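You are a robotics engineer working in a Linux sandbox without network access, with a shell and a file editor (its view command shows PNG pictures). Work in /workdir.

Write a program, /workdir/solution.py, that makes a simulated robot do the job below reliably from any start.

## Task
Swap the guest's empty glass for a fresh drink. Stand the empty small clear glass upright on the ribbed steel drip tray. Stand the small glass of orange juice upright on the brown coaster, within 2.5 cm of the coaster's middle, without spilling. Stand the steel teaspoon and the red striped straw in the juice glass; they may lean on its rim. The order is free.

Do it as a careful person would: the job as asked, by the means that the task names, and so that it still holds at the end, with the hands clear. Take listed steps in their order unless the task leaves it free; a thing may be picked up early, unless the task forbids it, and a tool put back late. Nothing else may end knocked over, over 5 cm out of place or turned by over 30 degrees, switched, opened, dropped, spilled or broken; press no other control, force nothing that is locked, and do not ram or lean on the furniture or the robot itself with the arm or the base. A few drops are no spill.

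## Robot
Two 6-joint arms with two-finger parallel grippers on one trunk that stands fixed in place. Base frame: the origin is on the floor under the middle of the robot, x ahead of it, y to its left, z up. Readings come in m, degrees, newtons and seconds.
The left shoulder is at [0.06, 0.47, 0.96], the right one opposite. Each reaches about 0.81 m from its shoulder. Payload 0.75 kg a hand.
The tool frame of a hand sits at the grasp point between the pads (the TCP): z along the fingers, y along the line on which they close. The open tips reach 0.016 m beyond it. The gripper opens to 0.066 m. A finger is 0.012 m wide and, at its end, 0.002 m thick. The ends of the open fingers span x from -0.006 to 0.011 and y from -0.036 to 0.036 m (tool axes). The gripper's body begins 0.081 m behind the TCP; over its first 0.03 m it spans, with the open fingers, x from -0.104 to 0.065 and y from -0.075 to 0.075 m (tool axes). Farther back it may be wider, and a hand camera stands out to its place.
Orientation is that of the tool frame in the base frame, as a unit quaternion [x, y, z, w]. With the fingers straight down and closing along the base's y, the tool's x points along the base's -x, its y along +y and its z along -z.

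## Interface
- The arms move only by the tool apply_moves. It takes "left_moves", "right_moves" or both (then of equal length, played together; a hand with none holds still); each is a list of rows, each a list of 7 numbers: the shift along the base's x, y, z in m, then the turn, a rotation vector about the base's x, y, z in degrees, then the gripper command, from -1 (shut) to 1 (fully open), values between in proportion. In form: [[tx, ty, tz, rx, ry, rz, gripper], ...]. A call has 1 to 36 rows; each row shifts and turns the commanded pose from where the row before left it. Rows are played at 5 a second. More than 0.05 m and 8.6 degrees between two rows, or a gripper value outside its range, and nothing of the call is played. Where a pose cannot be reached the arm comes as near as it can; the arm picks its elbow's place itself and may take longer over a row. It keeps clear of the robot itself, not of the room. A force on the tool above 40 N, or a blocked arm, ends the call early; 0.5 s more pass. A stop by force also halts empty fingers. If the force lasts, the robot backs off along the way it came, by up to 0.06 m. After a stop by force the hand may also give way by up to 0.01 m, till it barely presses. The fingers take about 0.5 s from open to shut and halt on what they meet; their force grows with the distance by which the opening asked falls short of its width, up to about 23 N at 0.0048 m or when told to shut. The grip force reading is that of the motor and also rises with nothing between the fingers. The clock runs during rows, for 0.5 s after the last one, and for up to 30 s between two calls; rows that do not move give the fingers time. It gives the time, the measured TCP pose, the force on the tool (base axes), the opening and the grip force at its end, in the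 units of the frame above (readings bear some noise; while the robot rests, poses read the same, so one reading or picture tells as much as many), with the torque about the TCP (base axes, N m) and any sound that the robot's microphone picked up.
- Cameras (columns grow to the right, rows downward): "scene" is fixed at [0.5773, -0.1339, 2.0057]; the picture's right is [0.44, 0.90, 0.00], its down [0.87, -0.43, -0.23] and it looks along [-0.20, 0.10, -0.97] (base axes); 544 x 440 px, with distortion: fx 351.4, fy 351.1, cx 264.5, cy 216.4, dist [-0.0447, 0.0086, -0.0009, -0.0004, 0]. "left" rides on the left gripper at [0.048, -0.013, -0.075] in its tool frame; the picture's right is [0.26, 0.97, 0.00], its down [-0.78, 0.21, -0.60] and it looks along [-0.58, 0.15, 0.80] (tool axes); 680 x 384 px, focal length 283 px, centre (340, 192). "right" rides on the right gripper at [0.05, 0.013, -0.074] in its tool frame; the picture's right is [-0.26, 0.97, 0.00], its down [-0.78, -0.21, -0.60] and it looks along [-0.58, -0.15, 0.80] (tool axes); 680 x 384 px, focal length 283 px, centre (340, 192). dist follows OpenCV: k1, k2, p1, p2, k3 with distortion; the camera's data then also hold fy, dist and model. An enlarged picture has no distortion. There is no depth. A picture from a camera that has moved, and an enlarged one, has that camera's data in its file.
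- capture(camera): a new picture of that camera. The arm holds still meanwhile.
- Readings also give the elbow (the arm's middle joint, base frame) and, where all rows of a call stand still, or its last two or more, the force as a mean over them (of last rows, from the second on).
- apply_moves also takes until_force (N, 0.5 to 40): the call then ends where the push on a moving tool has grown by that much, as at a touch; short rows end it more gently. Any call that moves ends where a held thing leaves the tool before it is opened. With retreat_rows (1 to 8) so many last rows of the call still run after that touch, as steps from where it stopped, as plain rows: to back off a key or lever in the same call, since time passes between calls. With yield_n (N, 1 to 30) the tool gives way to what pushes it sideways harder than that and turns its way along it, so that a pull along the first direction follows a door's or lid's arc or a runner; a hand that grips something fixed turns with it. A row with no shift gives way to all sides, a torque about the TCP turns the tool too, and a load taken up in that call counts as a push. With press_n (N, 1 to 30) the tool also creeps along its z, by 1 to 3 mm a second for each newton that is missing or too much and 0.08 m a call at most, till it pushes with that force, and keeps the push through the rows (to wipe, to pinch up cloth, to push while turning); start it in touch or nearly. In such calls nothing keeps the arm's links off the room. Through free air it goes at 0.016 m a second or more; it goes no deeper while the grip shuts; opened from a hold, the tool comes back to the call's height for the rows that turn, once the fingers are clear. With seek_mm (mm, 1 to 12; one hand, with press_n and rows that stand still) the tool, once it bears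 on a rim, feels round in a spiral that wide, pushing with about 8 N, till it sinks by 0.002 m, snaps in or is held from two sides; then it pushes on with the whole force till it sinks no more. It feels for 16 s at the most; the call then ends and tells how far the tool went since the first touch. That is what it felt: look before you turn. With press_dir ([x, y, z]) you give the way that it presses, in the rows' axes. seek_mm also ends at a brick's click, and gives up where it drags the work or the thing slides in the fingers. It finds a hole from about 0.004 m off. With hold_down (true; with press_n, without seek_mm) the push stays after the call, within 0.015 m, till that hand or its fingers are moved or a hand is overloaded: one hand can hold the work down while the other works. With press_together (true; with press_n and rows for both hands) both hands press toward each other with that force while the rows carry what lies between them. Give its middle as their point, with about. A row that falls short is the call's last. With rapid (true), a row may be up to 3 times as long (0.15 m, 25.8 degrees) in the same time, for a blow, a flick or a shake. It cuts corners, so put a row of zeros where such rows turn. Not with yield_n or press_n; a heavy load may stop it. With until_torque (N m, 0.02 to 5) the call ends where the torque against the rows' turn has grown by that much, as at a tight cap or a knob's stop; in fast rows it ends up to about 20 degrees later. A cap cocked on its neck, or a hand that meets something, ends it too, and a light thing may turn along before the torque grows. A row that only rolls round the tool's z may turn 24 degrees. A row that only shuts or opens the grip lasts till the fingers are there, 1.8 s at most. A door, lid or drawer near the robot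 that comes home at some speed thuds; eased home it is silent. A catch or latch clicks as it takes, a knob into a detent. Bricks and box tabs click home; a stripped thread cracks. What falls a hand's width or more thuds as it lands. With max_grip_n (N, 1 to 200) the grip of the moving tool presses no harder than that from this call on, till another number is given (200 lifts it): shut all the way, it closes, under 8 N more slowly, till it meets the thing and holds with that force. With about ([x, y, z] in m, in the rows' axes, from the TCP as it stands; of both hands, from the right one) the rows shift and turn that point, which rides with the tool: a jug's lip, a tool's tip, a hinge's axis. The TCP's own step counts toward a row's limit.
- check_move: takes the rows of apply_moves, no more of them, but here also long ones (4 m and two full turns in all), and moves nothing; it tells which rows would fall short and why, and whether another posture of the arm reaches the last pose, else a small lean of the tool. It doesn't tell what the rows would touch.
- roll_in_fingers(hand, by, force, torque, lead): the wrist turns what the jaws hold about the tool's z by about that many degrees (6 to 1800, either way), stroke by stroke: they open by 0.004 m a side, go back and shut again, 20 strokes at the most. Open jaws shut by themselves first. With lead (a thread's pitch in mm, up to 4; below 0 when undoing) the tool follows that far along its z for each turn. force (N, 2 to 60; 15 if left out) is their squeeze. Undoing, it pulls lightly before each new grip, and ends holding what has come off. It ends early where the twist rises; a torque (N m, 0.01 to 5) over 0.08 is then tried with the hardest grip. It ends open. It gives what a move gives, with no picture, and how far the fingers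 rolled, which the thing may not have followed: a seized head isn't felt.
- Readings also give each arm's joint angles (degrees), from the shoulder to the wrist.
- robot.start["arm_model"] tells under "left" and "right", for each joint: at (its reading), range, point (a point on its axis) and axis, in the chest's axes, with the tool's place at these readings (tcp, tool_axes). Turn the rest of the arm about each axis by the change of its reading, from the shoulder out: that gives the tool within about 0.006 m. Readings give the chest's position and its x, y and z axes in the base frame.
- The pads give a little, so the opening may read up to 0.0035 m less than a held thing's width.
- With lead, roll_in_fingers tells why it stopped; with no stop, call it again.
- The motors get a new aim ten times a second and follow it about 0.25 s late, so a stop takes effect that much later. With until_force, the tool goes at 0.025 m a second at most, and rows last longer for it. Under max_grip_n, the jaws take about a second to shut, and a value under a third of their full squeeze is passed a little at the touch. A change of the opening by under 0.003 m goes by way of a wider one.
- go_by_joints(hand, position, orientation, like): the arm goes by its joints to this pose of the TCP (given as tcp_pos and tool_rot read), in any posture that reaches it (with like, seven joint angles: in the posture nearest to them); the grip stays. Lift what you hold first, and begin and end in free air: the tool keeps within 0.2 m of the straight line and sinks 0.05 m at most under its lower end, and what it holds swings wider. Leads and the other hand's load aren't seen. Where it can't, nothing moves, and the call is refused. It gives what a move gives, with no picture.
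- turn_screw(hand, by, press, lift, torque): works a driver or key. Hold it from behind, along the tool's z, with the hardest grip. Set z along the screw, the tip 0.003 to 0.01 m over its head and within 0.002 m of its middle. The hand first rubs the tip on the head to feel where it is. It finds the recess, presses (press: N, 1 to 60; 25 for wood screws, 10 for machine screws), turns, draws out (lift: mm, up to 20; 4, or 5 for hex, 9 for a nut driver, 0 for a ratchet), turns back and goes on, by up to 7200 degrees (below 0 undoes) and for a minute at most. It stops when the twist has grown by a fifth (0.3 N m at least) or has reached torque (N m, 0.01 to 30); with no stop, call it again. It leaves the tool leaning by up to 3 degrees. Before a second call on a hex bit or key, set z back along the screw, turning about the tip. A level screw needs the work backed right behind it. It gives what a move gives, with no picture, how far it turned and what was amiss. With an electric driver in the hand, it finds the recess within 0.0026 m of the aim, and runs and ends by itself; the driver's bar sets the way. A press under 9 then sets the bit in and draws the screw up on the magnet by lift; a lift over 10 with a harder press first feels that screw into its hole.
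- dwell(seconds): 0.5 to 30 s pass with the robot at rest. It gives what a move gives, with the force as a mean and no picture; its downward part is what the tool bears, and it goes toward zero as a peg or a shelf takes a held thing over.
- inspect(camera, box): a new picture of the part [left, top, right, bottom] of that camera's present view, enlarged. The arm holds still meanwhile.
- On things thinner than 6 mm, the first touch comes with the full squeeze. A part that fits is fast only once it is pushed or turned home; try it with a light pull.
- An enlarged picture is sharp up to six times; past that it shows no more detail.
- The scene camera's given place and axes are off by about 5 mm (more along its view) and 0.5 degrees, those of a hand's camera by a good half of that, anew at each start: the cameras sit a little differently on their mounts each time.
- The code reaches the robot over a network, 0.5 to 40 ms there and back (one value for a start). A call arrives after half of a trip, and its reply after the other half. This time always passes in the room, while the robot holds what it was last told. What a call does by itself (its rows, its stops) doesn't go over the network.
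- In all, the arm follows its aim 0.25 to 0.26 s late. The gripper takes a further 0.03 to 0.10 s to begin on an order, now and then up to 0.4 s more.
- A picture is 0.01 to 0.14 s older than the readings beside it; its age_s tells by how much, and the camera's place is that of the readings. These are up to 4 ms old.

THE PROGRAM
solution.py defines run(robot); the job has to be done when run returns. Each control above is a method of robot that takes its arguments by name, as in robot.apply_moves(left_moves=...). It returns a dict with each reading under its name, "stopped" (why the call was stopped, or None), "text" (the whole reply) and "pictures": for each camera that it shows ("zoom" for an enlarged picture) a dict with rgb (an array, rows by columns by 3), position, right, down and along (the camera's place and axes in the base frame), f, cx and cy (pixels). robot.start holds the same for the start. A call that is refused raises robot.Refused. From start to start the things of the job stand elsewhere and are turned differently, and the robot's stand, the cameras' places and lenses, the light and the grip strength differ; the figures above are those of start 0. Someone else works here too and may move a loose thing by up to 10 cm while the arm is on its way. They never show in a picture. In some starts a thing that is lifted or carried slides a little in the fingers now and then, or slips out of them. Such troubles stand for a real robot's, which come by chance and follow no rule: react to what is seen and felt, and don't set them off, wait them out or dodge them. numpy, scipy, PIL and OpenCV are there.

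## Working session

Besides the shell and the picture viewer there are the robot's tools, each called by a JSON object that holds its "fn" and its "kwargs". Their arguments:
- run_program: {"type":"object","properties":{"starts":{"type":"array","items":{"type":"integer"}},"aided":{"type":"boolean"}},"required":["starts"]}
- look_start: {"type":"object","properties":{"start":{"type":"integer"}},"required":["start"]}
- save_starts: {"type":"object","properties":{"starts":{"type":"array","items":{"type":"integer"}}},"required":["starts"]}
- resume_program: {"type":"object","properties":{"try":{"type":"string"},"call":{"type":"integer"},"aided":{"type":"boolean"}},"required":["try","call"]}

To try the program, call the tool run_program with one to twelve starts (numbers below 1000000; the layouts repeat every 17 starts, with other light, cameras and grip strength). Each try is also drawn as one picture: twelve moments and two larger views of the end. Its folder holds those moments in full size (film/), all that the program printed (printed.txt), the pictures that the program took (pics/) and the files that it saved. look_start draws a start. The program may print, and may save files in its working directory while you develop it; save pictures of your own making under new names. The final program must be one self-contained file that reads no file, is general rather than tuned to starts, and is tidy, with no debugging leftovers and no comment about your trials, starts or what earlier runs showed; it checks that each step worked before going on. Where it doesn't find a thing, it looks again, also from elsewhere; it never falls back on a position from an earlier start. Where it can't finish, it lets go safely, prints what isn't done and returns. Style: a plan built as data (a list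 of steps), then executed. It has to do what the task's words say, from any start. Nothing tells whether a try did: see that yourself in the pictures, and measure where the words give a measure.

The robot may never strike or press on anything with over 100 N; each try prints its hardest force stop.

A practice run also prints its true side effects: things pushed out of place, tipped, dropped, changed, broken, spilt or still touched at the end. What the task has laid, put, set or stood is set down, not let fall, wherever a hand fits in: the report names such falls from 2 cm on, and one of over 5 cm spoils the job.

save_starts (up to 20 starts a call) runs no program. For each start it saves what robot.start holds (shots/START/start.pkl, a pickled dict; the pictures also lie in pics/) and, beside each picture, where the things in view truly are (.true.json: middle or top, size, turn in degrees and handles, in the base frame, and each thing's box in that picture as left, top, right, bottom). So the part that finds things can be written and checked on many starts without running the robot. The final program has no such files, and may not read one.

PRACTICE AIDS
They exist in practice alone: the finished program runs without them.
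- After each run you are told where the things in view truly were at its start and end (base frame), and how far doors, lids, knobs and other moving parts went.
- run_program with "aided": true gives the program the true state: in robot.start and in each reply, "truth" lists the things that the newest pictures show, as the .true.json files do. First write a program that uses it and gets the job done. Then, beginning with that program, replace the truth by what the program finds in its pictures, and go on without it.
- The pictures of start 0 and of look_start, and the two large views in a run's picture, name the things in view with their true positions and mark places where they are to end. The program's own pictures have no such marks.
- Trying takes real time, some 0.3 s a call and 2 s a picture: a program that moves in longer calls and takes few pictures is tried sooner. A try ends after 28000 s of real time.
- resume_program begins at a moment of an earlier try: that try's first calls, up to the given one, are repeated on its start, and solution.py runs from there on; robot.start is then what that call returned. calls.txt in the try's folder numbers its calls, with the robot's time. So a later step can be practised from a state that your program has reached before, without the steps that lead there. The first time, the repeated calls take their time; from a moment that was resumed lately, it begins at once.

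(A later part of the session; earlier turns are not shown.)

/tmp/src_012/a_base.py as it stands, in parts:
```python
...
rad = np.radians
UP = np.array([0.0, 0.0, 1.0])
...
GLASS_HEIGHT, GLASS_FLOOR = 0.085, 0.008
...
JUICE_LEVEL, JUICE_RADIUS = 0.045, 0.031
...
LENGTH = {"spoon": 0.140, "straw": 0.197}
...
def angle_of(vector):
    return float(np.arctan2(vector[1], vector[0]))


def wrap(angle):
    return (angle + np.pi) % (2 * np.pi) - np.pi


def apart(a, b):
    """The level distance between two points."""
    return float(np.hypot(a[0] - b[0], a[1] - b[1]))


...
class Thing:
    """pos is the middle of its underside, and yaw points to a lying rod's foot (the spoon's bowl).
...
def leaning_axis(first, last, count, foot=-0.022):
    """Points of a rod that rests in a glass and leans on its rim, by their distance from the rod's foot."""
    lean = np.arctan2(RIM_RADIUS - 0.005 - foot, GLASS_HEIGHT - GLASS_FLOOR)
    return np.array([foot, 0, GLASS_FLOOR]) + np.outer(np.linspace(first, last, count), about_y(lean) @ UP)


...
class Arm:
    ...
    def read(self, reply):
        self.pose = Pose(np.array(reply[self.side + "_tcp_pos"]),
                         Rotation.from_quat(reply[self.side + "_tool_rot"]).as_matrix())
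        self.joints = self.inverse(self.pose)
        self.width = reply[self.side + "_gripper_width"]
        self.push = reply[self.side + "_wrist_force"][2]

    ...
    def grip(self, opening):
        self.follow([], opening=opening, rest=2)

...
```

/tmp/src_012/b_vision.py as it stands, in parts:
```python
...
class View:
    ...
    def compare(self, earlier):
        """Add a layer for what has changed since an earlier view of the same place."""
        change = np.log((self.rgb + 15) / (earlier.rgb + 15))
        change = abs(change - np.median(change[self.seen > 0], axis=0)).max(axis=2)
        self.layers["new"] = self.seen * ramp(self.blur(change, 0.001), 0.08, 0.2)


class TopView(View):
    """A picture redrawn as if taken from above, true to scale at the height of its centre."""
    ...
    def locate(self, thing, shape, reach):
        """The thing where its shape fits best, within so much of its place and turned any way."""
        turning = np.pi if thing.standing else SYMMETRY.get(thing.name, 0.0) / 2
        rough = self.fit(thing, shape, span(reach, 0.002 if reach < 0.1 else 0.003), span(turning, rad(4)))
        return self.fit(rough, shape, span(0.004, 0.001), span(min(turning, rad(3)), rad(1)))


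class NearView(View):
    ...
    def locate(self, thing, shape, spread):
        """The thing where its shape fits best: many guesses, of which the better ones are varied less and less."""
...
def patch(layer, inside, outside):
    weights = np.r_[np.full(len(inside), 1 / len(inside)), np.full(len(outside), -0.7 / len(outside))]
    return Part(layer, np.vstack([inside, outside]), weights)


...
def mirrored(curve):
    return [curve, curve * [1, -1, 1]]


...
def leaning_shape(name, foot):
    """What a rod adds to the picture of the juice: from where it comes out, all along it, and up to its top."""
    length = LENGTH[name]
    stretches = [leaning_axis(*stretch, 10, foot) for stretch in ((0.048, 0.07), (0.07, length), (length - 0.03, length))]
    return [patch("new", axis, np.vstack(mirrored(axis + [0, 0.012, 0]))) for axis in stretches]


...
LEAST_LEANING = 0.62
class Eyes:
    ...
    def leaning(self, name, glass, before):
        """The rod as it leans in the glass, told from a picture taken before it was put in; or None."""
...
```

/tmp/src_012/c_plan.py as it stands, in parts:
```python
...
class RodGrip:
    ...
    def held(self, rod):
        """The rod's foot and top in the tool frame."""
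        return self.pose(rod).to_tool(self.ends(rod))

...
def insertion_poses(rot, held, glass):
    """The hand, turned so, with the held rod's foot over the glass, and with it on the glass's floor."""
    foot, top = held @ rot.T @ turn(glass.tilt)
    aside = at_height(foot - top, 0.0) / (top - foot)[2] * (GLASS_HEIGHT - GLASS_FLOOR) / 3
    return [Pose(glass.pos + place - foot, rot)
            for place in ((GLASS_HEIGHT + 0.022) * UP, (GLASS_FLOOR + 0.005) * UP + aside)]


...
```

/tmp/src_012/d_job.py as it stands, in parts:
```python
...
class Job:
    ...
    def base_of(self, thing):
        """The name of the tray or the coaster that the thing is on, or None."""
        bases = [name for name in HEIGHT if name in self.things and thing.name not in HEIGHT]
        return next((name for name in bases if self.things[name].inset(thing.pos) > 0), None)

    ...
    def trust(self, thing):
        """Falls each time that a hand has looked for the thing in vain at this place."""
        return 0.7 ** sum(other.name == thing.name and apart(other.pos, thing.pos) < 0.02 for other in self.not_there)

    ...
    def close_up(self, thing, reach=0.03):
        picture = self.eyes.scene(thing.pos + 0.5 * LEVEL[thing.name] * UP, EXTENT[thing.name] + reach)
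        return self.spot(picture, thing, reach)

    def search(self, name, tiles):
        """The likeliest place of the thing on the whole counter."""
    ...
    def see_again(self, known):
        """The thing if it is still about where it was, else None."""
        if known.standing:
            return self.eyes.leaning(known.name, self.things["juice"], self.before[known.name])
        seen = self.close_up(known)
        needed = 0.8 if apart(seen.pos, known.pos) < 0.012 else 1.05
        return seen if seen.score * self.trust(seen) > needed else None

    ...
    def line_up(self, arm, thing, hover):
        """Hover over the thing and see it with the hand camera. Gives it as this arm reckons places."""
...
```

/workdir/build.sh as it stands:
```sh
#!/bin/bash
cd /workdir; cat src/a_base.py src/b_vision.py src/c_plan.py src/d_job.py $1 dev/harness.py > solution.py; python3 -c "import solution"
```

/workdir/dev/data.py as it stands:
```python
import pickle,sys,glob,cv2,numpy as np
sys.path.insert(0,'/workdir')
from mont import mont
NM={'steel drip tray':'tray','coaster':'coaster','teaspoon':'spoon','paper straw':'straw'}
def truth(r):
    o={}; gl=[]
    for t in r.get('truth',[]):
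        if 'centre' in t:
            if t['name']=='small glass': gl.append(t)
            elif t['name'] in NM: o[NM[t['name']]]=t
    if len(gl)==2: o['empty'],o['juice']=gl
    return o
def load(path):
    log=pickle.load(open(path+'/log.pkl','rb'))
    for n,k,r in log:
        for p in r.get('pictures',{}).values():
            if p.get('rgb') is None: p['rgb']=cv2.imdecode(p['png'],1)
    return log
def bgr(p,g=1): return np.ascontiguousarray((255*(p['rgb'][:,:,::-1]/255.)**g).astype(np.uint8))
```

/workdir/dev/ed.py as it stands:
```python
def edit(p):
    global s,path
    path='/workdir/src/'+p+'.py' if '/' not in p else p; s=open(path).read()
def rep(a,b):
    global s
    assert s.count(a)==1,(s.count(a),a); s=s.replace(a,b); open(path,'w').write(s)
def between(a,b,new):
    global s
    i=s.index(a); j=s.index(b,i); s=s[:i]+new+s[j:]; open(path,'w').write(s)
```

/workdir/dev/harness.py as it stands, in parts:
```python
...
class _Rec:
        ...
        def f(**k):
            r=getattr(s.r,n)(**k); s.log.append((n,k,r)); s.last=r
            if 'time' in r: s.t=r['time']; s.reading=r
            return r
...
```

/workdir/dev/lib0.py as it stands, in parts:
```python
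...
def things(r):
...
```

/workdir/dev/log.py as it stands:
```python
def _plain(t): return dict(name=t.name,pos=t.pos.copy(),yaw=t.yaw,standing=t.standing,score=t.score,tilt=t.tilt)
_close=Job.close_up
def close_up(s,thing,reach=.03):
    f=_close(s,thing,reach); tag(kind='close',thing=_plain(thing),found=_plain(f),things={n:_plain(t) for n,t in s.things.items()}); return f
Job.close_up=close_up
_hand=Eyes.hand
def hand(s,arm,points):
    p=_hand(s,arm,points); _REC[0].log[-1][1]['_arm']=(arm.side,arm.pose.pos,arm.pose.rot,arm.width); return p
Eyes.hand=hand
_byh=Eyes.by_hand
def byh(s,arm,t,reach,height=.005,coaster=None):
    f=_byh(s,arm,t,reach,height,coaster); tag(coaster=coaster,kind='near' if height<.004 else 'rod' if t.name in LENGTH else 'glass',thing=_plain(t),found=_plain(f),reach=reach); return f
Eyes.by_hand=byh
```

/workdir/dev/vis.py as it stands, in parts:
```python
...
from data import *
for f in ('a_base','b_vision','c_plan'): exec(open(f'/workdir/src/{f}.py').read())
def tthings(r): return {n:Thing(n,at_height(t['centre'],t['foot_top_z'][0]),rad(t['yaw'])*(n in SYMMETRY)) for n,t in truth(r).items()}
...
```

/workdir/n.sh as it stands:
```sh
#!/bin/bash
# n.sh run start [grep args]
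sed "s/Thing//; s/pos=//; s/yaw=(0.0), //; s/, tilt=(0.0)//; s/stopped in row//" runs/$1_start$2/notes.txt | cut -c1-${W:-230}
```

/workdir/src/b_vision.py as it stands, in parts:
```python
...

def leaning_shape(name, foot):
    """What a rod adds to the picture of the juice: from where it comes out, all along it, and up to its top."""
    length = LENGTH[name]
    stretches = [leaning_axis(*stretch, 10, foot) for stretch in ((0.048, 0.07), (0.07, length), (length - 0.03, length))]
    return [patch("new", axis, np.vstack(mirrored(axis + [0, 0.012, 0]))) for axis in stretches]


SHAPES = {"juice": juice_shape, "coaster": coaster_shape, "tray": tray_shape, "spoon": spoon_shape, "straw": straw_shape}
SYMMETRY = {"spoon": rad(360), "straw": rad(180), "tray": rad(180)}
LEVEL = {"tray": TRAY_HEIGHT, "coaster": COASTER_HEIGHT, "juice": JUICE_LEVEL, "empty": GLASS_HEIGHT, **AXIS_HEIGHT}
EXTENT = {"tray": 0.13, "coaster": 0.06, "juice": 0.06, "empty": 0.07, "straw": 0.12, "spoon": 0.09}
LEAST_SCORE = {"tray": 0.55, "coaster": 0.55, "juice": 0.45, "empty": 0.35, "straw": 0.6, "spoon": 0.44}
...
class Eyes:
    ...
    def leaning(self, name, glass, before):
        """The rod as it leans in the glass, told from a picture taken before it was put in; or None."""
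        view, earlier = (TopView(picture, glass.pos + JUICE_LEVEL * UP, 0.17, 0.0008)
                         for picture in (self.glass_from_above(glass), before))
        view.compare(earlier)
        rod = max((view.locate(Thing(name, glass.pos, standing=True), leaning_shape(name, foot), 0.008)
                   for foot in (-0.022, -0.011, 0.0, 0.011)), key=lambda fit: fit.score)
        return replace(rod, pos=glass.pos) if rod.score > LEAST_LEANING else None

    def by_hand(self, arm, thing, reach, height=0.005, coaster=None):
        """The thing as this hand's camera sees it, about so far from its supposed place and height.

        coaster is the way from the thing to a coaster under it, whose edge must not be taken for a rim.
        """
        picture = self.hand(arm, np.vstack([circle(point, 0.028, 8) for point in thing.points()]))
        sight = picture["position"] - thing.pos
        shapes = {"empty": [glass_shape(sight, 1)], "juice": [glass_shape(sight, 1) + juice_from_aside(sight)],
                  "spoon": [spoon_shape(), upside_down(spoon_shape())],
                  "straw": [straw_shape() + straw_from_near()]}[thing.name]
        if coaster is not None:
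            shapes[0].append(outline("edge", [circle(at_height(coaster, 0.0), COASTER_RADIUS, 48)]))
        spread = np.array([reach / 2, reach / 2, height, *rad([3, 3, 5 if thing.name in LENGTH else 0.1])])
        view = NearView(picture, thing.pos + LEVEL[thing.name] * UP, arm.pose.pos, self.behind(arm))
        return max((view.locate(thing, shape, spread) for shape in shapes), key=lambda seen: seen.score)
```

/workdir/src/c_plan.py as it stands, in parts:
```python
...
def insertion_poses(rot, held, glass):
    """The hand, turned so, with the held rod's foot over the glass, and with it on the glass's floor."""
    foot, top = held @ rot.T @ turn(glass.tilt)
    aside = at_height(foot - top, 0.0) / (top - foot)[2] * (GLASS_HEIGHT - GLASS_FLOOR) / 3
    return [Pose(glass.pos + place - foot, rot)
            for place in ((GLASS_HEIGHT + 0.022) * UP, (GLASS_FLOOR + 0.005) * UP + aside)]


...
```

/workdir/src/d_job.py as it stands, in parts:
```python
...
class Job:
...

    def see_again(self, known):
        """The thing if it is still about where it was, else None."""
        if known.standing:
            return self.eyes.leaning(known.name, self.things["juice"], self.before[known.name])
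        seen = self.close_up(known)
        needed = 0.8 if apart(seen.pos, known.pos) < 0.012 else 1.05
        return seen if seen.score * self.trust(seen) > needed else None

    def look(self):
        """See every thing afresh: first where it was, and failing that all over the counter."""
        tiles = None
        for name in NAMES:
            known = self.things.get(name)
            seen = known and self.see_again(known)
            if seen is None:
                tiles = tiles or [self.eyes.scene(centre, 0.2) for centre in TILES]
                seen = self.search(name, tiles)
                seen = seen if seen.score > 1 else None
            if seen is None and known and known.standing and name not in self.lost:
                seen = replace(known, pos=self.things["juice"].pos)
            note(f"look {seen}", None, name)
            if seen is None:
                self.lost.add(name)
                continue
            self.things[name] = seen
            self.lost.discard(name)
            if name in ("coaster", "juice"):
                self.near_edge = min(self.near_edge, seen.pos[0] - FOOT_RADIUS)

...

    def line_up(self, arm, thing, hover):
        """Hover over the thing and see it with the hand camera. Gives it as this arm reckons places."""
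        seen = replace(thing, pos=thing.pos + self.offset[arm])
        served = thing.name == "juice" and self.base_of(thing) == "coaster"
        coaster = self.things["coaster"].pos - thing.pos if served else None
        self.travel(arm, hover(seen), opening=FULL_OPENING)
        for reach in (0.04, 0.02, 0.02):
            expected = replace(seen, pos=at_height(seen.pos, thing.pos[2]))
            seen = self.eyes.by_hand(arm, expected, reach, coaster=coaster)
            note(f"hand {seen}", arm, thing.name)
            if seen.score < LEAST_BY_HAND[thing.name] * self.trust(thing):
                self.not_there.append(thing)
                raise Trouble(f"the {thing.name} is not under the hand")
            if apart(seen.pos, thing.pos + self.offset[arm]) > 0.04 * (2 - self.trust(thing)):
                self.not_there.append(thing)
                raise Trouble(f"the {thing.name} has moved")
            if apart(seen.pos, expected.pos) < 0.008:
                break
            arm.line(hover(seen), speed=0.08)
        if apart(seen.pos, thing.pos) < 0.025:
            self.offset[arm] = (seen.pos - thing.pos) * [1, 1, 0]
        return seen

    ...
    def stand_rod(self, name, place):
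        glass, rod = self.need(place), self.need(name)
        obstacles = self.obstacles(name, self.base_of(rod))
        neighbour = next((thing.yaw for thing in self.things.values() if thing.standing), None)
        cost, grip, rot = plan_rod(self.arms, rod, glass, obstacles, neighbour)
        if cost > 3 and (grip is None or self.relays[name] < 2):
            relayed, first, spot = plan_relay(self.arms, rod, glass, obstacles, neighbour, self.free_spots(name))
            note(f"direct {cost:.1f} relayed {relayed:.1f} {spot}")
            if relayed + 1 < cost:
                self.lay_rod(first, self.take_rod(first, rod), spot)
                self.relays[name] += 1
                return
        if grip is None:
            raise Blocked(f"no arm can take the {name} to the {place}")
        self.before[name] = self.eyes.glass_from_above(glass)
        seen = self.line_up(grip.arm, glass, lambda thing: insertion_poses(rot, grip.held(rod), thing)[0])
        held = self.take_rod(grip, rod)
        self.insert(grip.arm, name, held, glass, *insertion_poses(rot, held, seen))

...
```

```bash
cd /workdir && cat > /tmp/p6.py <<'E'
exec(open('/workdir/dev/ed.py').read()); edit('b_vision')
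between('''def leaning_shape(''','''SHAPES = ''','''def leaning_shape(name, foot):
    """What a rod adds to the picture of the juice: from where it comes out, all along it, and up to its top."""
    length = LENGTH[name]
    lower, shaft, top, beyond = (leaning_axis(*stretch, 10, foot) for stretch in (
        (0.048, 0.07), (0.07, length), (length - 0.03, length), (length + 0.02, length + 0.05)))
    aside = np.array([0, 0.012, 0])
    return [patch("new", lower, np.vstack(mirrored(lower + aside))), patch("new", shaft, np.vstack(mirrored(shaft + aside))),
            patch("new", top, np.vstack([*mirrored(top + aside), beyond]))]


''')
between('''        rod = max((view.locate(Thing(name, glass.pos, standing=True)''','''    def by_hand''','''        fits = (view.locate(Thing(name, glass.pos, standing=True), leaning_shape(name, foot), 0.008)
                for foot in (-0.022, -0.011, 0.0, 0.011))
        return next((replace(rod, pos=glass.pos) for rod in fits if rod.score > LEAST_LEANING), None)

''')
edit('c_plan')
rep('(GLASS_FLOOR + 0.005) * UP + aside','(GLASS_FLOOR + 0.008) * UP + aside')
edit('d_job')
rep('''    def line_up(self, arm, thing, hover):''','''    def line_up(self, arm, thing, hover, coaster=None):''')
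rep('''        served = thing.name == "juice" and self.base_of(thing) == "coaster"
        coaster = self.things["coaster"].pos - thing.pos if served else None
''','')
rep('''> 0.04 * (2 - self.trust(thing)):''','''> 0.03 * (3 - 2 * self.trust(thing)):''')
rep('''        if apart(seen.pos, thing.pos) < 0.025:
            self.offset[arm] = (seen.pos - thing.pos) * [1, 1, 0]
''','''        self.offset[arm] = (seen.pos - thing.pos) * [1, 1, 0]
''')
rep('''        seen = self.line_up(grip.arm, glass, lambda thing: insertion_poses(rot, grip.held(rod), thing)[0])
''','''        coaster = self.things["coaster"].pos - glass.pos if self.base_of(glass) == "coaster" else None
        seen = self.line_up(grip.arm, glass, lambda thing: insertion_poses(rot, grip.held(rod), thing)[0], coaster)
''')
rep('''        if known.standing:
            return self.eyes.leaning(known.name, self.things["juice"], self.before[known.name])
        seen = self.close_up(known)
''','''        known = self.things.get(name)
        if name in self.before and (known is None or known.standing):
            return self.eyes.leaning(name, self.things["juice"], self.before[name])
        if known is None:
            return None
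        seen = self.close_up(known)
''')
rep('''    def see_again(self, known):
        """The thing if it is still about where it was, else None."""''','''    def see_again(self, name):
        """The thing if it is still about where it was, or in the glass that it was taken to; else None."""''')
rep('''            known = self.things.get(name)
            seen = known and self.see_again(known)
''','''            known, seen = self.things.get(name), self.see_again(name)
''')
E
python3 /tmp/p6.py; cat > dev/ev_lean2.py <<'E'
exec(open('dev/vis.py').read())
import re
class E(Eyes):
    def __init__(s,pic): s.pic=pic
    def glass_from_above(s,g): return s.pic
def vec(s): return np.array([float(x) for x in re.findall(r'-?\d+\.?\d*(?:e-?\d+)?',s)])
ims=[]
for d in sorted(sum([glob.glob(f'runs/{r}_start*') for r in sys.argv[1].split(',')],[])):
    log=load(d); before={}; o=[]; ih=None
    for l in open(d+'/notes.txt'):
        i=int(l[1:].split()[0])
        if "hand Thing('juice'" in l: ih=i
        m=re.search(r'\] rod (\w+)',l)
        if m and ih==i: before[m[1]]=[r for n,k,r in log[:i] if n=='inspect' and k['camera']=='scene'][-1]['pictures']['zoom']
        m=re.search(r"look Thing\('juice', pos=\(\[(.*?)\].*true \[(.*?)\]",l)
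        if m: G=Thing('juice',vec(m[1])); J=vec(m[2])
        m=re.search(r"look Thing\('(spoon|straw)'.*standing=True, score=([\d.]+).*true \[(.*?)\] yaw (\S+)",l)
        if m and log[i][2]['pictures']['zoom']['f']<2000 and m[1] in before:
            p=log[i][2]['pictures']['zoom']; f=E(p).leaning(m[1],G,before[m[1]]); c=vec(m[3])-J; a=rad(float(m[4])); a+=np.pi*(np.cos(a-angle_of(c))<0)
            o.append(f"{m[1][:2]} "+(f"{f.score:.2f} e{np.degrees(wrap(f.yaw-a)):.0f}" if f else 'NONE'))
    print(d[-2:],' | '.join(o))
E
python3 dev/ev_lean2.py 011,012
```

```text
33 
50 sp 0.92 e-3 | st 0.70 e8 | sp 0.81 e3
51 sp 0.90 e7 | st 0.80 e-16 | sp 0.75 e-11
54 
56 sp 0.73 e5 | st 0.83 e-2 | sp 0.65 e-85
61 st 0.81 e-1
62 sp 0.78 e-5 | sp 0.78 e-5 | st 0.82 e-1 | sp 0.72 e-5
63 
64 sp 0.68 e-12 | st 0.76 e2 | sp 0.73 e-60
65 sp 0.75 e-4 | st 0.84 e0 | sp 0.80 e-7
66 sp 0.95 e0 | st 0.75 e4 | sp 0.79 e-2
67 sp 0.71 e-1 | st 0.90 e1 | sp 0.76 e93
68 
69 sp 0.86 e12 | st 0.69 e9 | sp 0.76 e-66
70 sp 0.78 e3 | sp 0.78 e3 | st 0.85 e4 | sp 0.73 e5
71 sp 0.67 e0 | sp 0.67 e0 | st 0.78 e4 | sp 0.83 e67
72 
78 sp 0.77 e-8 | sp 0.81 e-0 | sp 0.76 e-8 | st 0.72 e2 | sp 0.68 e-8
```

```bash
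cd /workdir && python3 - <<'E'
s=open('dev/ev_lean2.py').read()
s=s.replace("if m and log[i][2]['pictures']['zoom']['f']<2000 and m[1] in before:","if m and m[1] in before:")
s=s.replace("""(f"{f.score:.2f} e{np.degrees(wrap(f.yaw-a)):.0f}" if f else 'NONE'))""","""(f"{f.score*100:.0f} e{np.degrees(wrap(f.yaw-a)):.0f}" if f else 'NONE')+f" max{best(m[1],G,p,before[m[1]])}")
            if m[1]=='spoon' and 'straw' not in before: ps=p
            if m[1]=='straw': o.append(f"neg{best('straw',G,ps,before['straw'])}")""")
s=s.replace("ims=[]","""def best(name,glass,p,b):
    v,e=(TopView(x,glass.pos+JUICE_LEVEL*UP,.17,.0008) for x in (p,b)); v.compare(e)
    return round(100*max(v.locate(Thing(name,glass.pos,standing=True),leaning_shape(name,f),.008).score for f in (-.022,-.011,0,.011)))""")
open('dev/ev_lean2.py','w').write(s)
E
python3 dev/ev_lean2.py 011,012
```

```text
33 sp 87 e-2 max94 | st 81 e76 max99 | neg5 | sp 77 e76 max97
50 sp 92 e-3 max96 | st 70 e8 max100 | neg4 | sp 81 e3 max96
51 sp 90 e7 max97 | st 80 e-16 max96 | neg1 | sp 75 e-11 max99
54 sp 81 e-45 max100 | sp 81 e-43 max100 | st 90 e4 max99 | neg4 | sp 80 e-43 max100
56 sp 73 e5 max73 | st 83 e-2 max99 | neg1 | sp 65 e-85 max87
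61 st 81 e-1 max100 | neg78
62 sp 78 e-5 max88 | sp 78 e-5 max87 | st 82 e-1 max100 | neg1 | sp 72 e-5 max88
63 sp 91 e5 max99 | st 95 e2 max100 | neg1 | sp 83 e-0 max98
64 sp 68 e-12 max74 | st 76 e2 max98 | neg2 | sp 73 e-60 max85
65 sp 75 e-4 max93 | st 84 e0 max91 | neg3 | sp 80 e-7 max85
66 sp 95 e0 max99 | st 75 e4 max100 | neg3 | sp 79 e-2 max98
67 sp 71 e-1 max71 | st 90 e1 max100 | neg1 | sp 76 e93 max93
68 sp 91 e10 max97 | sp 81 e-24 max99
69 sp 86 e12 max89 | st 69 e9 max100 | neg1 | sp 76 e-66 max95
70 sp 78 e3 max92 | sp 78 e3 max92 | st 85 e4 max86 | neg4 | sp 73 e5 max92
71 sp 67 e0 max74 | sp 67 e0 max74 | st 78 e4 max97 | neg2 | sp 83 e67 max99
72 sp 96 e1 max96 | st 81 e3 max100 | neg4 | sp 87 e-73 max100
78 sp 77 e-8 max97 | sp 81 e-0 max96 | sp 76 e-8 max97 | st 72 e2 max85 | neg1 | sp 68 e-8 max86
```

```bash
cd /workdir && ./build.sh dev/log.py; for s in 68 72 64 69; do echo == $s; W=250 ./n.sh 012 $s | grep -B5 -A0 "TROUBLE" | grep -vE "look \('(tray|empty|coaster|straw|juice)|touched|hand \('juice" | sed 's/, tilt=([^|]*0.0))//; s/miss \[[^]]*\]//; s/; the commanded pose is now the measured one//' | cut -c1-200 | head -9; done
```

```text
== 68
[103 156s c59] hand ('spoon', ([ 0.450, -0.076,  0.902 ]), yaw=(-1.556), score=0.635 tcp [0.447, -0.002, 0.954]  w 65.3 | true [0.452, -0.076, 0.907] yaw -91.0 tilt 5 z [0.899, 0.915]
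[110 164s c61] near ('spoon', ([ 0.450, -0.074,  0.905]), yaw=(-1.555), score=0.625 off [-0.      0.002 -0.001] tcp [0.449, -0.044, 0.924]  w 29.8 | true [0.452, -0.076, 0.907] yaw -91.0 tilt 5 z [0.8
[111 168s c61] shut tcp [0.448, -0.045, 0.923]  w 6.8 | true [0.45, -0.076, 0.908] yaw -92.0 tilt 8 z [0.898, 0.917]
[112 169s c61] lifted tcp [0.449, -0.044, 0.952]  w 6.8 | true [0.451, -0.076, 0.936] yaw -92.0 tilt 8 z [0.925, 0.946] | mine [0.45, -0.074, 0.941] yaw -90 el -2 footz 0.943
[113 171s c62] TROUBLE the left arm stopped:  9 (left hand): the held thing left the tool | true [0.45, -0.051, 0.907] yaw -91.0 tilt 13 z [0.897, 0.918]
--
[173 282s c104] hand ('straw', ([ 0.682, -0.275,  0.900]), yaw=(-0.674), score=0.719 tcp [0.601, -0.218, 0.961]  w 65.8 | true [0.68, -0.281, 0.903] yaw 139.0 tilt 0 z [0.9, 0.906]
[180 289s c107] near ('straw', ([ 0.680, -0.274,  0.900]), yaw=(-0.676), score=0.669 off [-0.002  0.001  -0.003] tcp [0.629, -0.234, 0.921]  w 30.2 | true [0.68, -0.281, 0.903] yaw 139.0 tilt 0 z [0.9
[181 293s c107] shut tcp [0.629, -0.234, 0.92]  w 4.6 | true [0.681, -0.28, 0.903] yaw 138.0 tilt 8 z [0.9, 0.906]
== 72
[76 124s c56] hand ('spoon', ([ 0.544, -0.142 ,  0.902]), yaw=(2.447), score=0.650 tcp [0.548, -0.15, 0.948]  w 65.9 | true [0.544, -0.14, 0.907] yaw 137.0 tilt 0 z [0.9, 0.914]
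[87 136s c59] near ('spoon', ([ 0.544 , -0.139,  0.898]), yaw=(2.450), score=0.694 off [ 0.000  0.002 -0.000] tcp [0.543, -0.143, 0.916]  w 30.2 | true [0.544, -0.14, 0.907] yaw 137.0 tilt 0 z [0.9, 0
[88 140s c59] shut tcp [0.542, -0.143, 0.915]  w 5.4 | true [0.542, -0.142, 0.908] yaw 138.0 tilt 1 z [0.9, 0.915]
[89 141s c59] lifted tcp [0.544, -0.142, 0.94]  w 5.4 | true [0.543, -0.141, 0.933] yaw 138.0 tilt 0 z [0.925, 0.94] | mine [0.544, -0.141, 0.93] yaw 140 el -2 footz 0.932
[90 143s c59] TROUBLE the right arm stopped:  8 (right hand): the held thing left the tool | true [0.564, -0.19, 0.907] yaw 132.0 tilt 13 z [0.897, 0.918]
--
[148 237s c93] hand ('spoon', ([ 0.457, -0.103,  0.898]), yaw=(-1.156), score=0.617 tcp [0.427, -0.032, 0.949]  w 66.0 | true [0.454, -0.098, 0.907] yaw -69.0 tilt 0 z [0.9, 0.914]
[156 246s c96] near ('spoon', ([ 0.454, -0.102,  0.903]), yaw=(-1.148), score=0.614 off [-0.004  0.000 -0.001] tcp [0.446, -0.074, 0.922]  w 30.0 | true [0.454, -0.098, 0.907] yaw -69.0 tilt 0 z [0.9,
[157 250s c96] shut tcp [0.442, -0.077, 0.921]  w 6.2 | true [0.453, -0.1, 0.908] yaw -69.0 tilt 3 z [0.9, 0.916]
== 64
[75 107s c42] look ('spoon', ([ 0.478, -0.333,  0.9  ]), yaw=(0.174), score=1.537 | true [0.487, -0.323, 0.907] yaw 10.0 tilt 0 z [0.9, 0.914]
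[79 119s c45] rod spoon right flip False pitch 20 roll 0 from 0.096
[81 129s c48] hand ('spoon', ([ 0.521, -0.337,  0.906]), yaw=(0.081), score=0.437 tcp [0.421, -0.33, 0.965]  w 66.2 | true [0.536, -0.341, 0.907] yaw 7.0 tilt 18 z [0.896, 0.919]
[81 129s c48] TROUBLE the spoon is not under the hand | true [0.536, -0.341, 0.907] yaw 7.0 tilt 18 z [0.896, 0.919]
== 69
[77 113s c44] look ('spoon', ([ 0.608, -0.108,  0.9  ]), yaw=(-2.617), score=1.633 | true [0.596, -0.103, 0.907] yaw -151.0 tilt 0 z [0.9, 0.914]
[77 113s c49] direct inf relayed 3.6 ('spoon', ([ 0.445, -0.07 ,  0.9  ]), yaw=(-1.178), score=0.0
[77 113s c49] rod spoon right flip True pitch -35 roll 0 from 0.077
[79 124s c52] hand ('spoon', ([ 0.565, -0.093,  0.896]), yaw=(-2.628), score=0.478 tcp [0.542, -0.145, 0.944]  w 66.2 | true [0.546, -0.085, 0.907] yaw -159.0 tilt 18 z [0.896, 0.919]
[79 124s c52] TROUBLE the spoon is not under the hand | true [0.546, -0.085, 0.907] yaw -159.0 tilt 18 z [0.896, 0.919]
```

{"fn": "run_program", "kwargs": {"starts": [78,73,74,75,76,77,79,80,81,82,83,95], "aided": true}}

```text
start 78: the program ran to its end; ended at 472 s after 321 calls; force stops 0; side effects: coaster was pushed out of place; picture: runs/013_start78/film.png
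truly, at the start (base frame, m): small glass middle [0.585, 0.14, 0.949], turned -90.0 degrees; steel drip tray middle [0.603, 0.42, 0.905], turned 153.0 degrees; small glass middle [0.469, -0.084, 0.943], turned 70.0 degrees; coaster middle [0.585, 0.14, 0.903], turned -90.0 degrees; teaspoon middle [0.64, -0.144, 0.907], turned -157.0 degrees; small glass top [0.469, -0.084, 0.908], turned 70.0 degrees; paper straw middle [0.592, -0.286, 0.903], turned -128.0 degrees
truly, at the end (base frame, m): small glass middle [0.605, 0.412, 0.954], turned -61.0 degrees; steel drip tray middle [0.603, 0.42, 0.905], turned 153.0 degrees; small glass middle [0.639, 0.225, 0.949], turned 25.0 degrees; coaster middle [0.633, 0.22, 0.903], turned -97.0 degrees; teaspoon middle [0.652, 0.238, 0.971], turned -155.0 degrees; small glass top [0.639, 0.225, 0.914], turned 25.0 degrees; paper straw middle [0.607, 0.241, 0.997], turned -46.0 degrees
stand the empty glass on the drip tray: the empty has moved
stand the teaspoon in the juice: the spoon has moved
all done

start 73: the program ran to its end; ended at 337 s after 202 calls; force stops 0; side effects: none; picture: runs/013_start73/film.png
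truly, at the start (base frame, m): small glass middle [0.46, -0.014, 0.949], turned -90.0 degrees; steel drip tray middle [0.612, 0.231, 0.905], turned 88.0 degrees; small glass middle [0.577, -0.159, 0.943], turned 12.0 degrees; coaster middle [0.46, -0.014, 0.903], turned -90.0 degrees; teaspoon middle [0.541, -0.301, 0.907], turned 173.0 degrees; small glass top [0.577, -0.159, 0.908], turned 12.0 degrees; paper straw middle [0.594, -0.365, 0.903], turned -2.0 degrees
truly, at the end (base frame, m): small glass middle [0.62, 0.212, 0.954], turned -73.0 degrees; steel drip tray middle [0.612, 0.231, 0.905], turned 88.0 degrees; small glass middle [0.462, -0.002, 0.949], turned 1.0 degrees; coaster middle [0.461, -0.013, 0.903], turned -90.0 degrees; teaspoon middle [0.479, 0.007, 0.971], turned -132.0 degrees; small glass top [0.462, -0.002, 0.914], turned 1.0 degrees; paper straw middle [0.485, -0.032, 0.999], turned 134.0 degrees
stand the teaspoon in the juice: the spoon has moved
all done

start 74: the program ran to its end; ended at 263 s after 156 calls; force stops 0; side effects: none; picture: runs/013_start74/film.png
truly, at the start (base frame, m): small glass middle [0.46, 0.093, 0.949], turned -90.0 degrees; steel drip tray middle [0.487, 0.337, 0.905], turned -114.0 degrees; small glass middle [0.416, -0.064, 0.943], turned -106.0 degrees; coaster middle [0.46, 0.093, 0.903], turned -90.0 degrees; teaspoon middle [0.517, -0.194, 0.907], turned 34.0 degrees; small glass top [0.416, -0.064, 0.908], turned -106.0 degrees; paper straw middle [0.511, -0.33, 0.903], turned 24.0 degrees
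truly, at the end (base frame, m): small glass middle [0.485, 0.33, 0.954], turned -78.0 degrees; steel drip tray middle [0.487, 0.337, 0.905], turned -114.0 degrees; small glass middle [0.472, 0.094, 0.949], turned -105.0 degrees; coaster middle [0.461, 0.093, 0.903], turned -90.0 degrees; teaspoon middle [0.455, 0.094, 0.97], turned -13.0 degrees; small glass top [0.472, 0.094, 0.914], turned -105.0 degrees; paper straw middle [0.466, 0.074, 1.002], turned 72.0 degrees
stand the teaspoon in the juice: the juice has moved
all done

start 75: the program ran to its end; ended at 302 s after 178 calls; force stops 0; side effects: none; picture: runs/013_start75/film.png
truly, at the start (base frame, m): small glass middle [0.41, 0.021, 0.949], turned -90.0 degrees; steel drip tray middle [0.429, 0.212, 0.905], turned 2.0 degrees; small glass middle [0.391, -0.158, 0.943], turned -67.0 degrees; coaster middle [0.41, 0.021, 0.903], turned -90.0 degrees; teaspoon middle [0.56, -0.218, 0.907], turned -123.0 degrees; small glass top [0.391, -0.158, 0.908], turned -67.0 degrees; paper straw middle [0.541, -0.324, 0.903], turned 173.0 degrees
truly, at the end (base frame, m): small glass middle [0.445, 0.208, 0.954], turned -83.0 degrees; steel drip tray middle [0.429, 0.212, 0.905], turned 2.0 degrees; small glass middle [0.408, 0.024, 0.949], turned -53.0 degrees; coaster middle [0.411, 0.022, 0.903], turned -90.0 degrees; teaspoon middle [0.423, 0.031, 0.97], turned -165.0 degrees; small glass top [0.408, 0.024, 0.914], turned -53.0 degrees; paper straw middle [0.434, -0.006, 1.001], turned -40.0 degrees
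all done

start 76: the program ran to its end; ended at 318 s after 194 calls; force stops 0; side effects: none; picture: runs/013_start76/film.png
truly, at the start (base frame, m): small glass middle [0.41, -0.003, 0.949], turned -90.0 degrees; steel drip tray middle [0.464, 0.318, 0.905], turned 148.0 degrees; small glass middle [0.387, -0.23, 0.943], turned 147.0 degrees; coaster middle [0.41, -0.003, 0.903], turned -90.0 degrees; teaspoon middle [0.573, -0.197, 0.907], turned 140.0 degrees; small glass top [0.387, -0.23, 0.908], turned 147.0 degrees; paper straw middle [0.569, -0.413, 0.903], turned -14.0 degrees
truly, at the end (base frame, m): small glass middle [0.471, 0.295, 0.954], turned -72.0 degrees; steel drip tray middle [0.464, 0.318, 0.905], turned 148.0 degrees; small glass middle [0.413, -0.001, 0.949], turned -172.0 degrees; coaster middle [0.41, -0.003, 0.903], turned -90.0 degrees; teaspoon middle [0.416, 0.017, 0.971], turned -80.0 degrees; paper straw middle [0.378, 0.012, 0.998], turned -33.0 degrees
stand the teaspoon in the juice: the spoon has moved
all done

start 77: the program ran to its end; ended at 223 s after 144 calls; force stops 0; side effects: none; picture: runs/013_start77/film.png
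truly, at the start (base frame, m): small glass middle [0.41, 0.178, 0.949], turned -90.0 degrees; steel drip tray middle [0.574, 0.415, 0.905], turned 147.0 degrees; small glass middle [0.54, 0.093, 0.943], turned -54.0 degrees; coaster middle [0.41, 0.178, 0.903], turned -90.0 degrees; teaspoon middle [0.514, -0.061, 0.907], turned -42.0 degrees; small glass top [0.54, 0.093, 0.908], turned -54.0 degrees; paper straw middle [0.504, -0.187, 0.903], turned 6.0 degrees
truly, at the end (base frame, m): small glass middle [0.587, 0.41, 0.954], turned -58.0 degrees; steel drip tray middle [0.574, 0.415, 0.905], turned 147.0 degrees; small glass middle [0.415, 0.169, 0.949], turned -48.0 degrees; coaster middle [0.41, 0.177, 0.903], turned -90.0 degrees; teaspoon middle [0.411, 0.152, 0.971], turned 94.0 degrees; small glass top [0.415, 0.169, 0.914], turned -48.0 degrees; paper straw middle [0.392, 0.158, 1.002], turned 24.0 degrees
all done

start 79: the program ran to its end; ended at 388 s after 262 calls; force stops 0; side effects: none; picture: runs/013_start79/film.png
truly, at the start (base frame, m): small glass middle [0.46, 0.249, 0.949], turned -90.0 degrees; steel drip tray middle [0.607, 0.442, 0.905], turned -154.0 degrees; small glass middle [0.588, 0.089, 0.943], turned -5.0 degrees; coaster middle [0.46, 0.249, 0.903], turned -90.0 degrees; teaspoon middle [0.539, -0.075, 0.907], turned -105.0 degrees; small glass top [0.588, 0.089, 0.908], turned -5.0 degrees; paper straw middle [0.534, -0.227, 0.903], turned 5.0 degrees
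truly, at the end (base frame, m): small glass middle [0.608, 0.428, 0.954], turned -50.0 degrees; steel drip tray middle [0.607, 0.442, 0.905], turned -154.0 degrees; small glass middle [0.461, 0.246, 0.949], turned 48.0 degrees; coaster middle [0.463, 0.248, 0.903], turned -90.0 degrees; teaspoon middle [0.466, 0.23, 0.971], turned 120.0 degrees; small glass top [0.461, 0.246, 0.914], turned 48.0 degrees; paper straw middle [0.438, 0.243, 1.002], turned -170.0 degrees
stand the juice on the coaster: the left arm stopped: stopped in row 11 (left hand): the held thing left the tool; the commanded pose is now the measured one
all done

start 80: the program ran to its end; ended at 368 s after 218 calls; force stops 0; side effects: none; picture: runs/013_start80/film.png
truly, at the start (base frame, m): small glass middle [0.375, 0.14, 0.949], turned -90.0 degrees; steel drip tray middle [0.519, 0.295, 0.905], turned 84.0 degrees; small glass middle [0.498, -0.028, 0.943], turned -159.0 degrees; coaster middle [0.375, 0.14, 0.903], turned -90.0 degrees; teaspoon middle [0.528, -0.139, 0.907], turned 163.0 degrees; small glass top [0.498, -0.028, 0.908], turned -159.0 degrees; paper straw middle [0.53, -0.272, 0.903], turned -144.0 degrees
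truly, at the end (base frame, m): small glass middle [0.513, 0.287, 0.954], turned -75.0 degrees; steel drip tray middle [0.519, 0.295, 0.905], turned 84.0 degrees; small glass middle [0.389, 0.136, 0.949], turned -124.0 degrees; coaster middle [0.376, 0.14, 0.903], turned -90.0 degrees; teaspoon middle [0.402, 0.119, 0.972], turned 159.0 degrees; small glass top [0.389, 0.136, 0.914], turned -124.0 degrees; paper straw middle [0.391, 0.106, 0.998], turned -86.0 degrees
stand the teaspoon in the juice: the right arm stopped: stopped in row 10 (right hand): the held thing left the tool; the commanded pose is now the measured one
all done

start 81: the program ran to its end; ended at 240 s after 145 calls; force stops 0; side effects: none; picture: runs/013_start81/film.png
truly, at the start (base frame, m): small glass middle [0.46, -0.045, 0.949], turned -90.0 degrees; steel drip tray middle [0.459, 0.134, 0.905], turned -174.0 degrees; small glass middle [0.558, -0.133, 0.943], turned -99.0 degrees; coaster middle [0.46, -0.045, 0.903], turned -90.0 degrees; teaspoon middle [0.487, -0.323, 0.907], turned 10.0 degrees; small glass top [0.558, -0.133, 0.908], turned -99.0 degrees; paper straw middle [0.588, -0.468, 0.903], turned 17.0 degrees
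truly, at the end (base frame, m): small glass middle [0.47, 0.122, 0.954], turned -108.0 degrees; steel drip tray middle [0.459, 0.134, 0.905], turned -174.0 degrees; small glass middle [0.464, -0.04, 0.949], turned -80.0 degrees; coaster middle [0.462, -0.044, 0.903], turned -90.0 degrees; teaspoon middle [0.483, -0.044, 0.972], turned -163.0 degrees; small glass top [0.464, -0.04, 0.914], turned -80.0 degrees; paper straw middle [0.492, -0.043, 0.999], turned 164.0 degrees
all done

start 82: the program ran to its end; ended at 248 s after 152 calls; force stops 0; side effects: none; picture: runs/013_start82/film.png
truly, at the start (base frame, m): small glass middle [0.41, -0.03, 0.949], turned -90.0 degrees; steel drip tray middle [0.519, 0.247, 0.905], turned -135.0 degrees; small glass middle [0.515, -0.129, 0.943], turned -145.0 degrees; coaster middle [0.41, -0.03, 0.903], turned -90.0 degrees; teaspoon middle [0.472, -0.323, 0.907], turned 7.0 degrees; small glass top [0.515, -0.129, 0.908], turned -145.0 degrees; paper straw middle [0.585, -0.411, 0.903], turned 6.0 degrees
truly, at the end (base frame, m): small glass middle [0.517, 0.227, 0.954], turned -78.0 degrees; steel drip tray middle [0.519, 0.247, 0.905], turned -135.0 degrees; small glass middle [0.408, -0.027, 0.949], turned -135.0 degrees; coaster middle [0.411, -0.03, 0.903], turned -90.0 degrees; teaspoon middle [0.424, -0.021, 0.97], turned -156.0 degrees; small glass top [0.408, -0.027, 0.914], turned -135.0 degrees; paper straw middle [0.41, 0.012, 1.001], turned -102.0 degrees
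all done

start 83: the program ran to its end; ended at 290 s after 175 calls; force stops 0; side effects: none; picture: runs/013_start83/film.png
truly, at the start (base frame, m): small glass middle [0.46, -0.006, 0.949], turned -90.0 degrees; steel drip tray middle [0.473, 0.198, 0.905], turned -171.0 degrees; small glass middle [0.501, -0.133, 0.943], turned 121.0 degrees; coaster middle [0.46, -0.006, 0.903], turned -90.0 degrees; teaspoon middle [0.569, -0.286, 0.907], turned -13.0 degrees; small glass top [0.501, -0.133, 0.908], turned 121.0 degrees; paper straw middle [0.551, -0.407, 0.903], turned -48.0 degrees
truly, at the end (base frame, m): small glass middle [0.474, 0.187, 0.954], turned -66.0 degrees; steel drip tray middle [0.473, 0.198, 0.905], turned -171.0 degrees; small glass middle [0.469, 0.0, 0.949], turned 174.0 degrees; coaster middle [0.461, -0.005, 0.903], turned -90.0 degrees; teaspoon middle [0.484, 0.008, 0.97], turned -162.0 degrees; small glass top [0.469, 0.0, 0.914], turned 174.0 degrees; paper straw middle [0.501, -0.016, 0.998], turned 168.0 degrees
all done

start 95: the program ran to its end; ended at 487 s after 327 calls; force stops 0; side effects: none; picture: runs/013_start95/film.png
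truly, at the start (base frame, m): small glass middle [0.585, 0.14, 0.949], turned -90.0 degrees; steel drip tray middle [0.603, 0.42, 0.905], turned 153.0 degrees; small glass middle [0.469, -0.084, 0.943], turned 70.0 degrees; coaster middle [0.585, 0.14, 0.903], turned -90.0 degrees; teaspoon middle [0.64, -0.144, 0.907], turned -157.0 degrees; small glass top [0.469, -0.084, 0.908], turned 70.0 degrees; paper straw middle [0.592, -0.286, 0.903], turned -128.0 degrees
truly, at the end (base frame, m): small glass middle [0.604, 0.418, 0.954], turned -51.0 degrees; steel drip tray middle [0.603, 0.42, 0.905], turned 153.0 degrees; small glass middle [0.593, 0.131, 0.949], turned 134.0 degrees; coaster middle [0.588, 0.138, 0.903], turned -91.0 degrees; teaspoon middle [0.589, 0.114, 0.971], turned 91.0 degrees; small glass top [0.593, 0.131, 0.914], turned 134.0 degrees; paper straw middle [0.573, 0.134, 1.005], turned 2.0 degrees
stand the teaspoon in the juice: the fingers missed the spoon
all done
```

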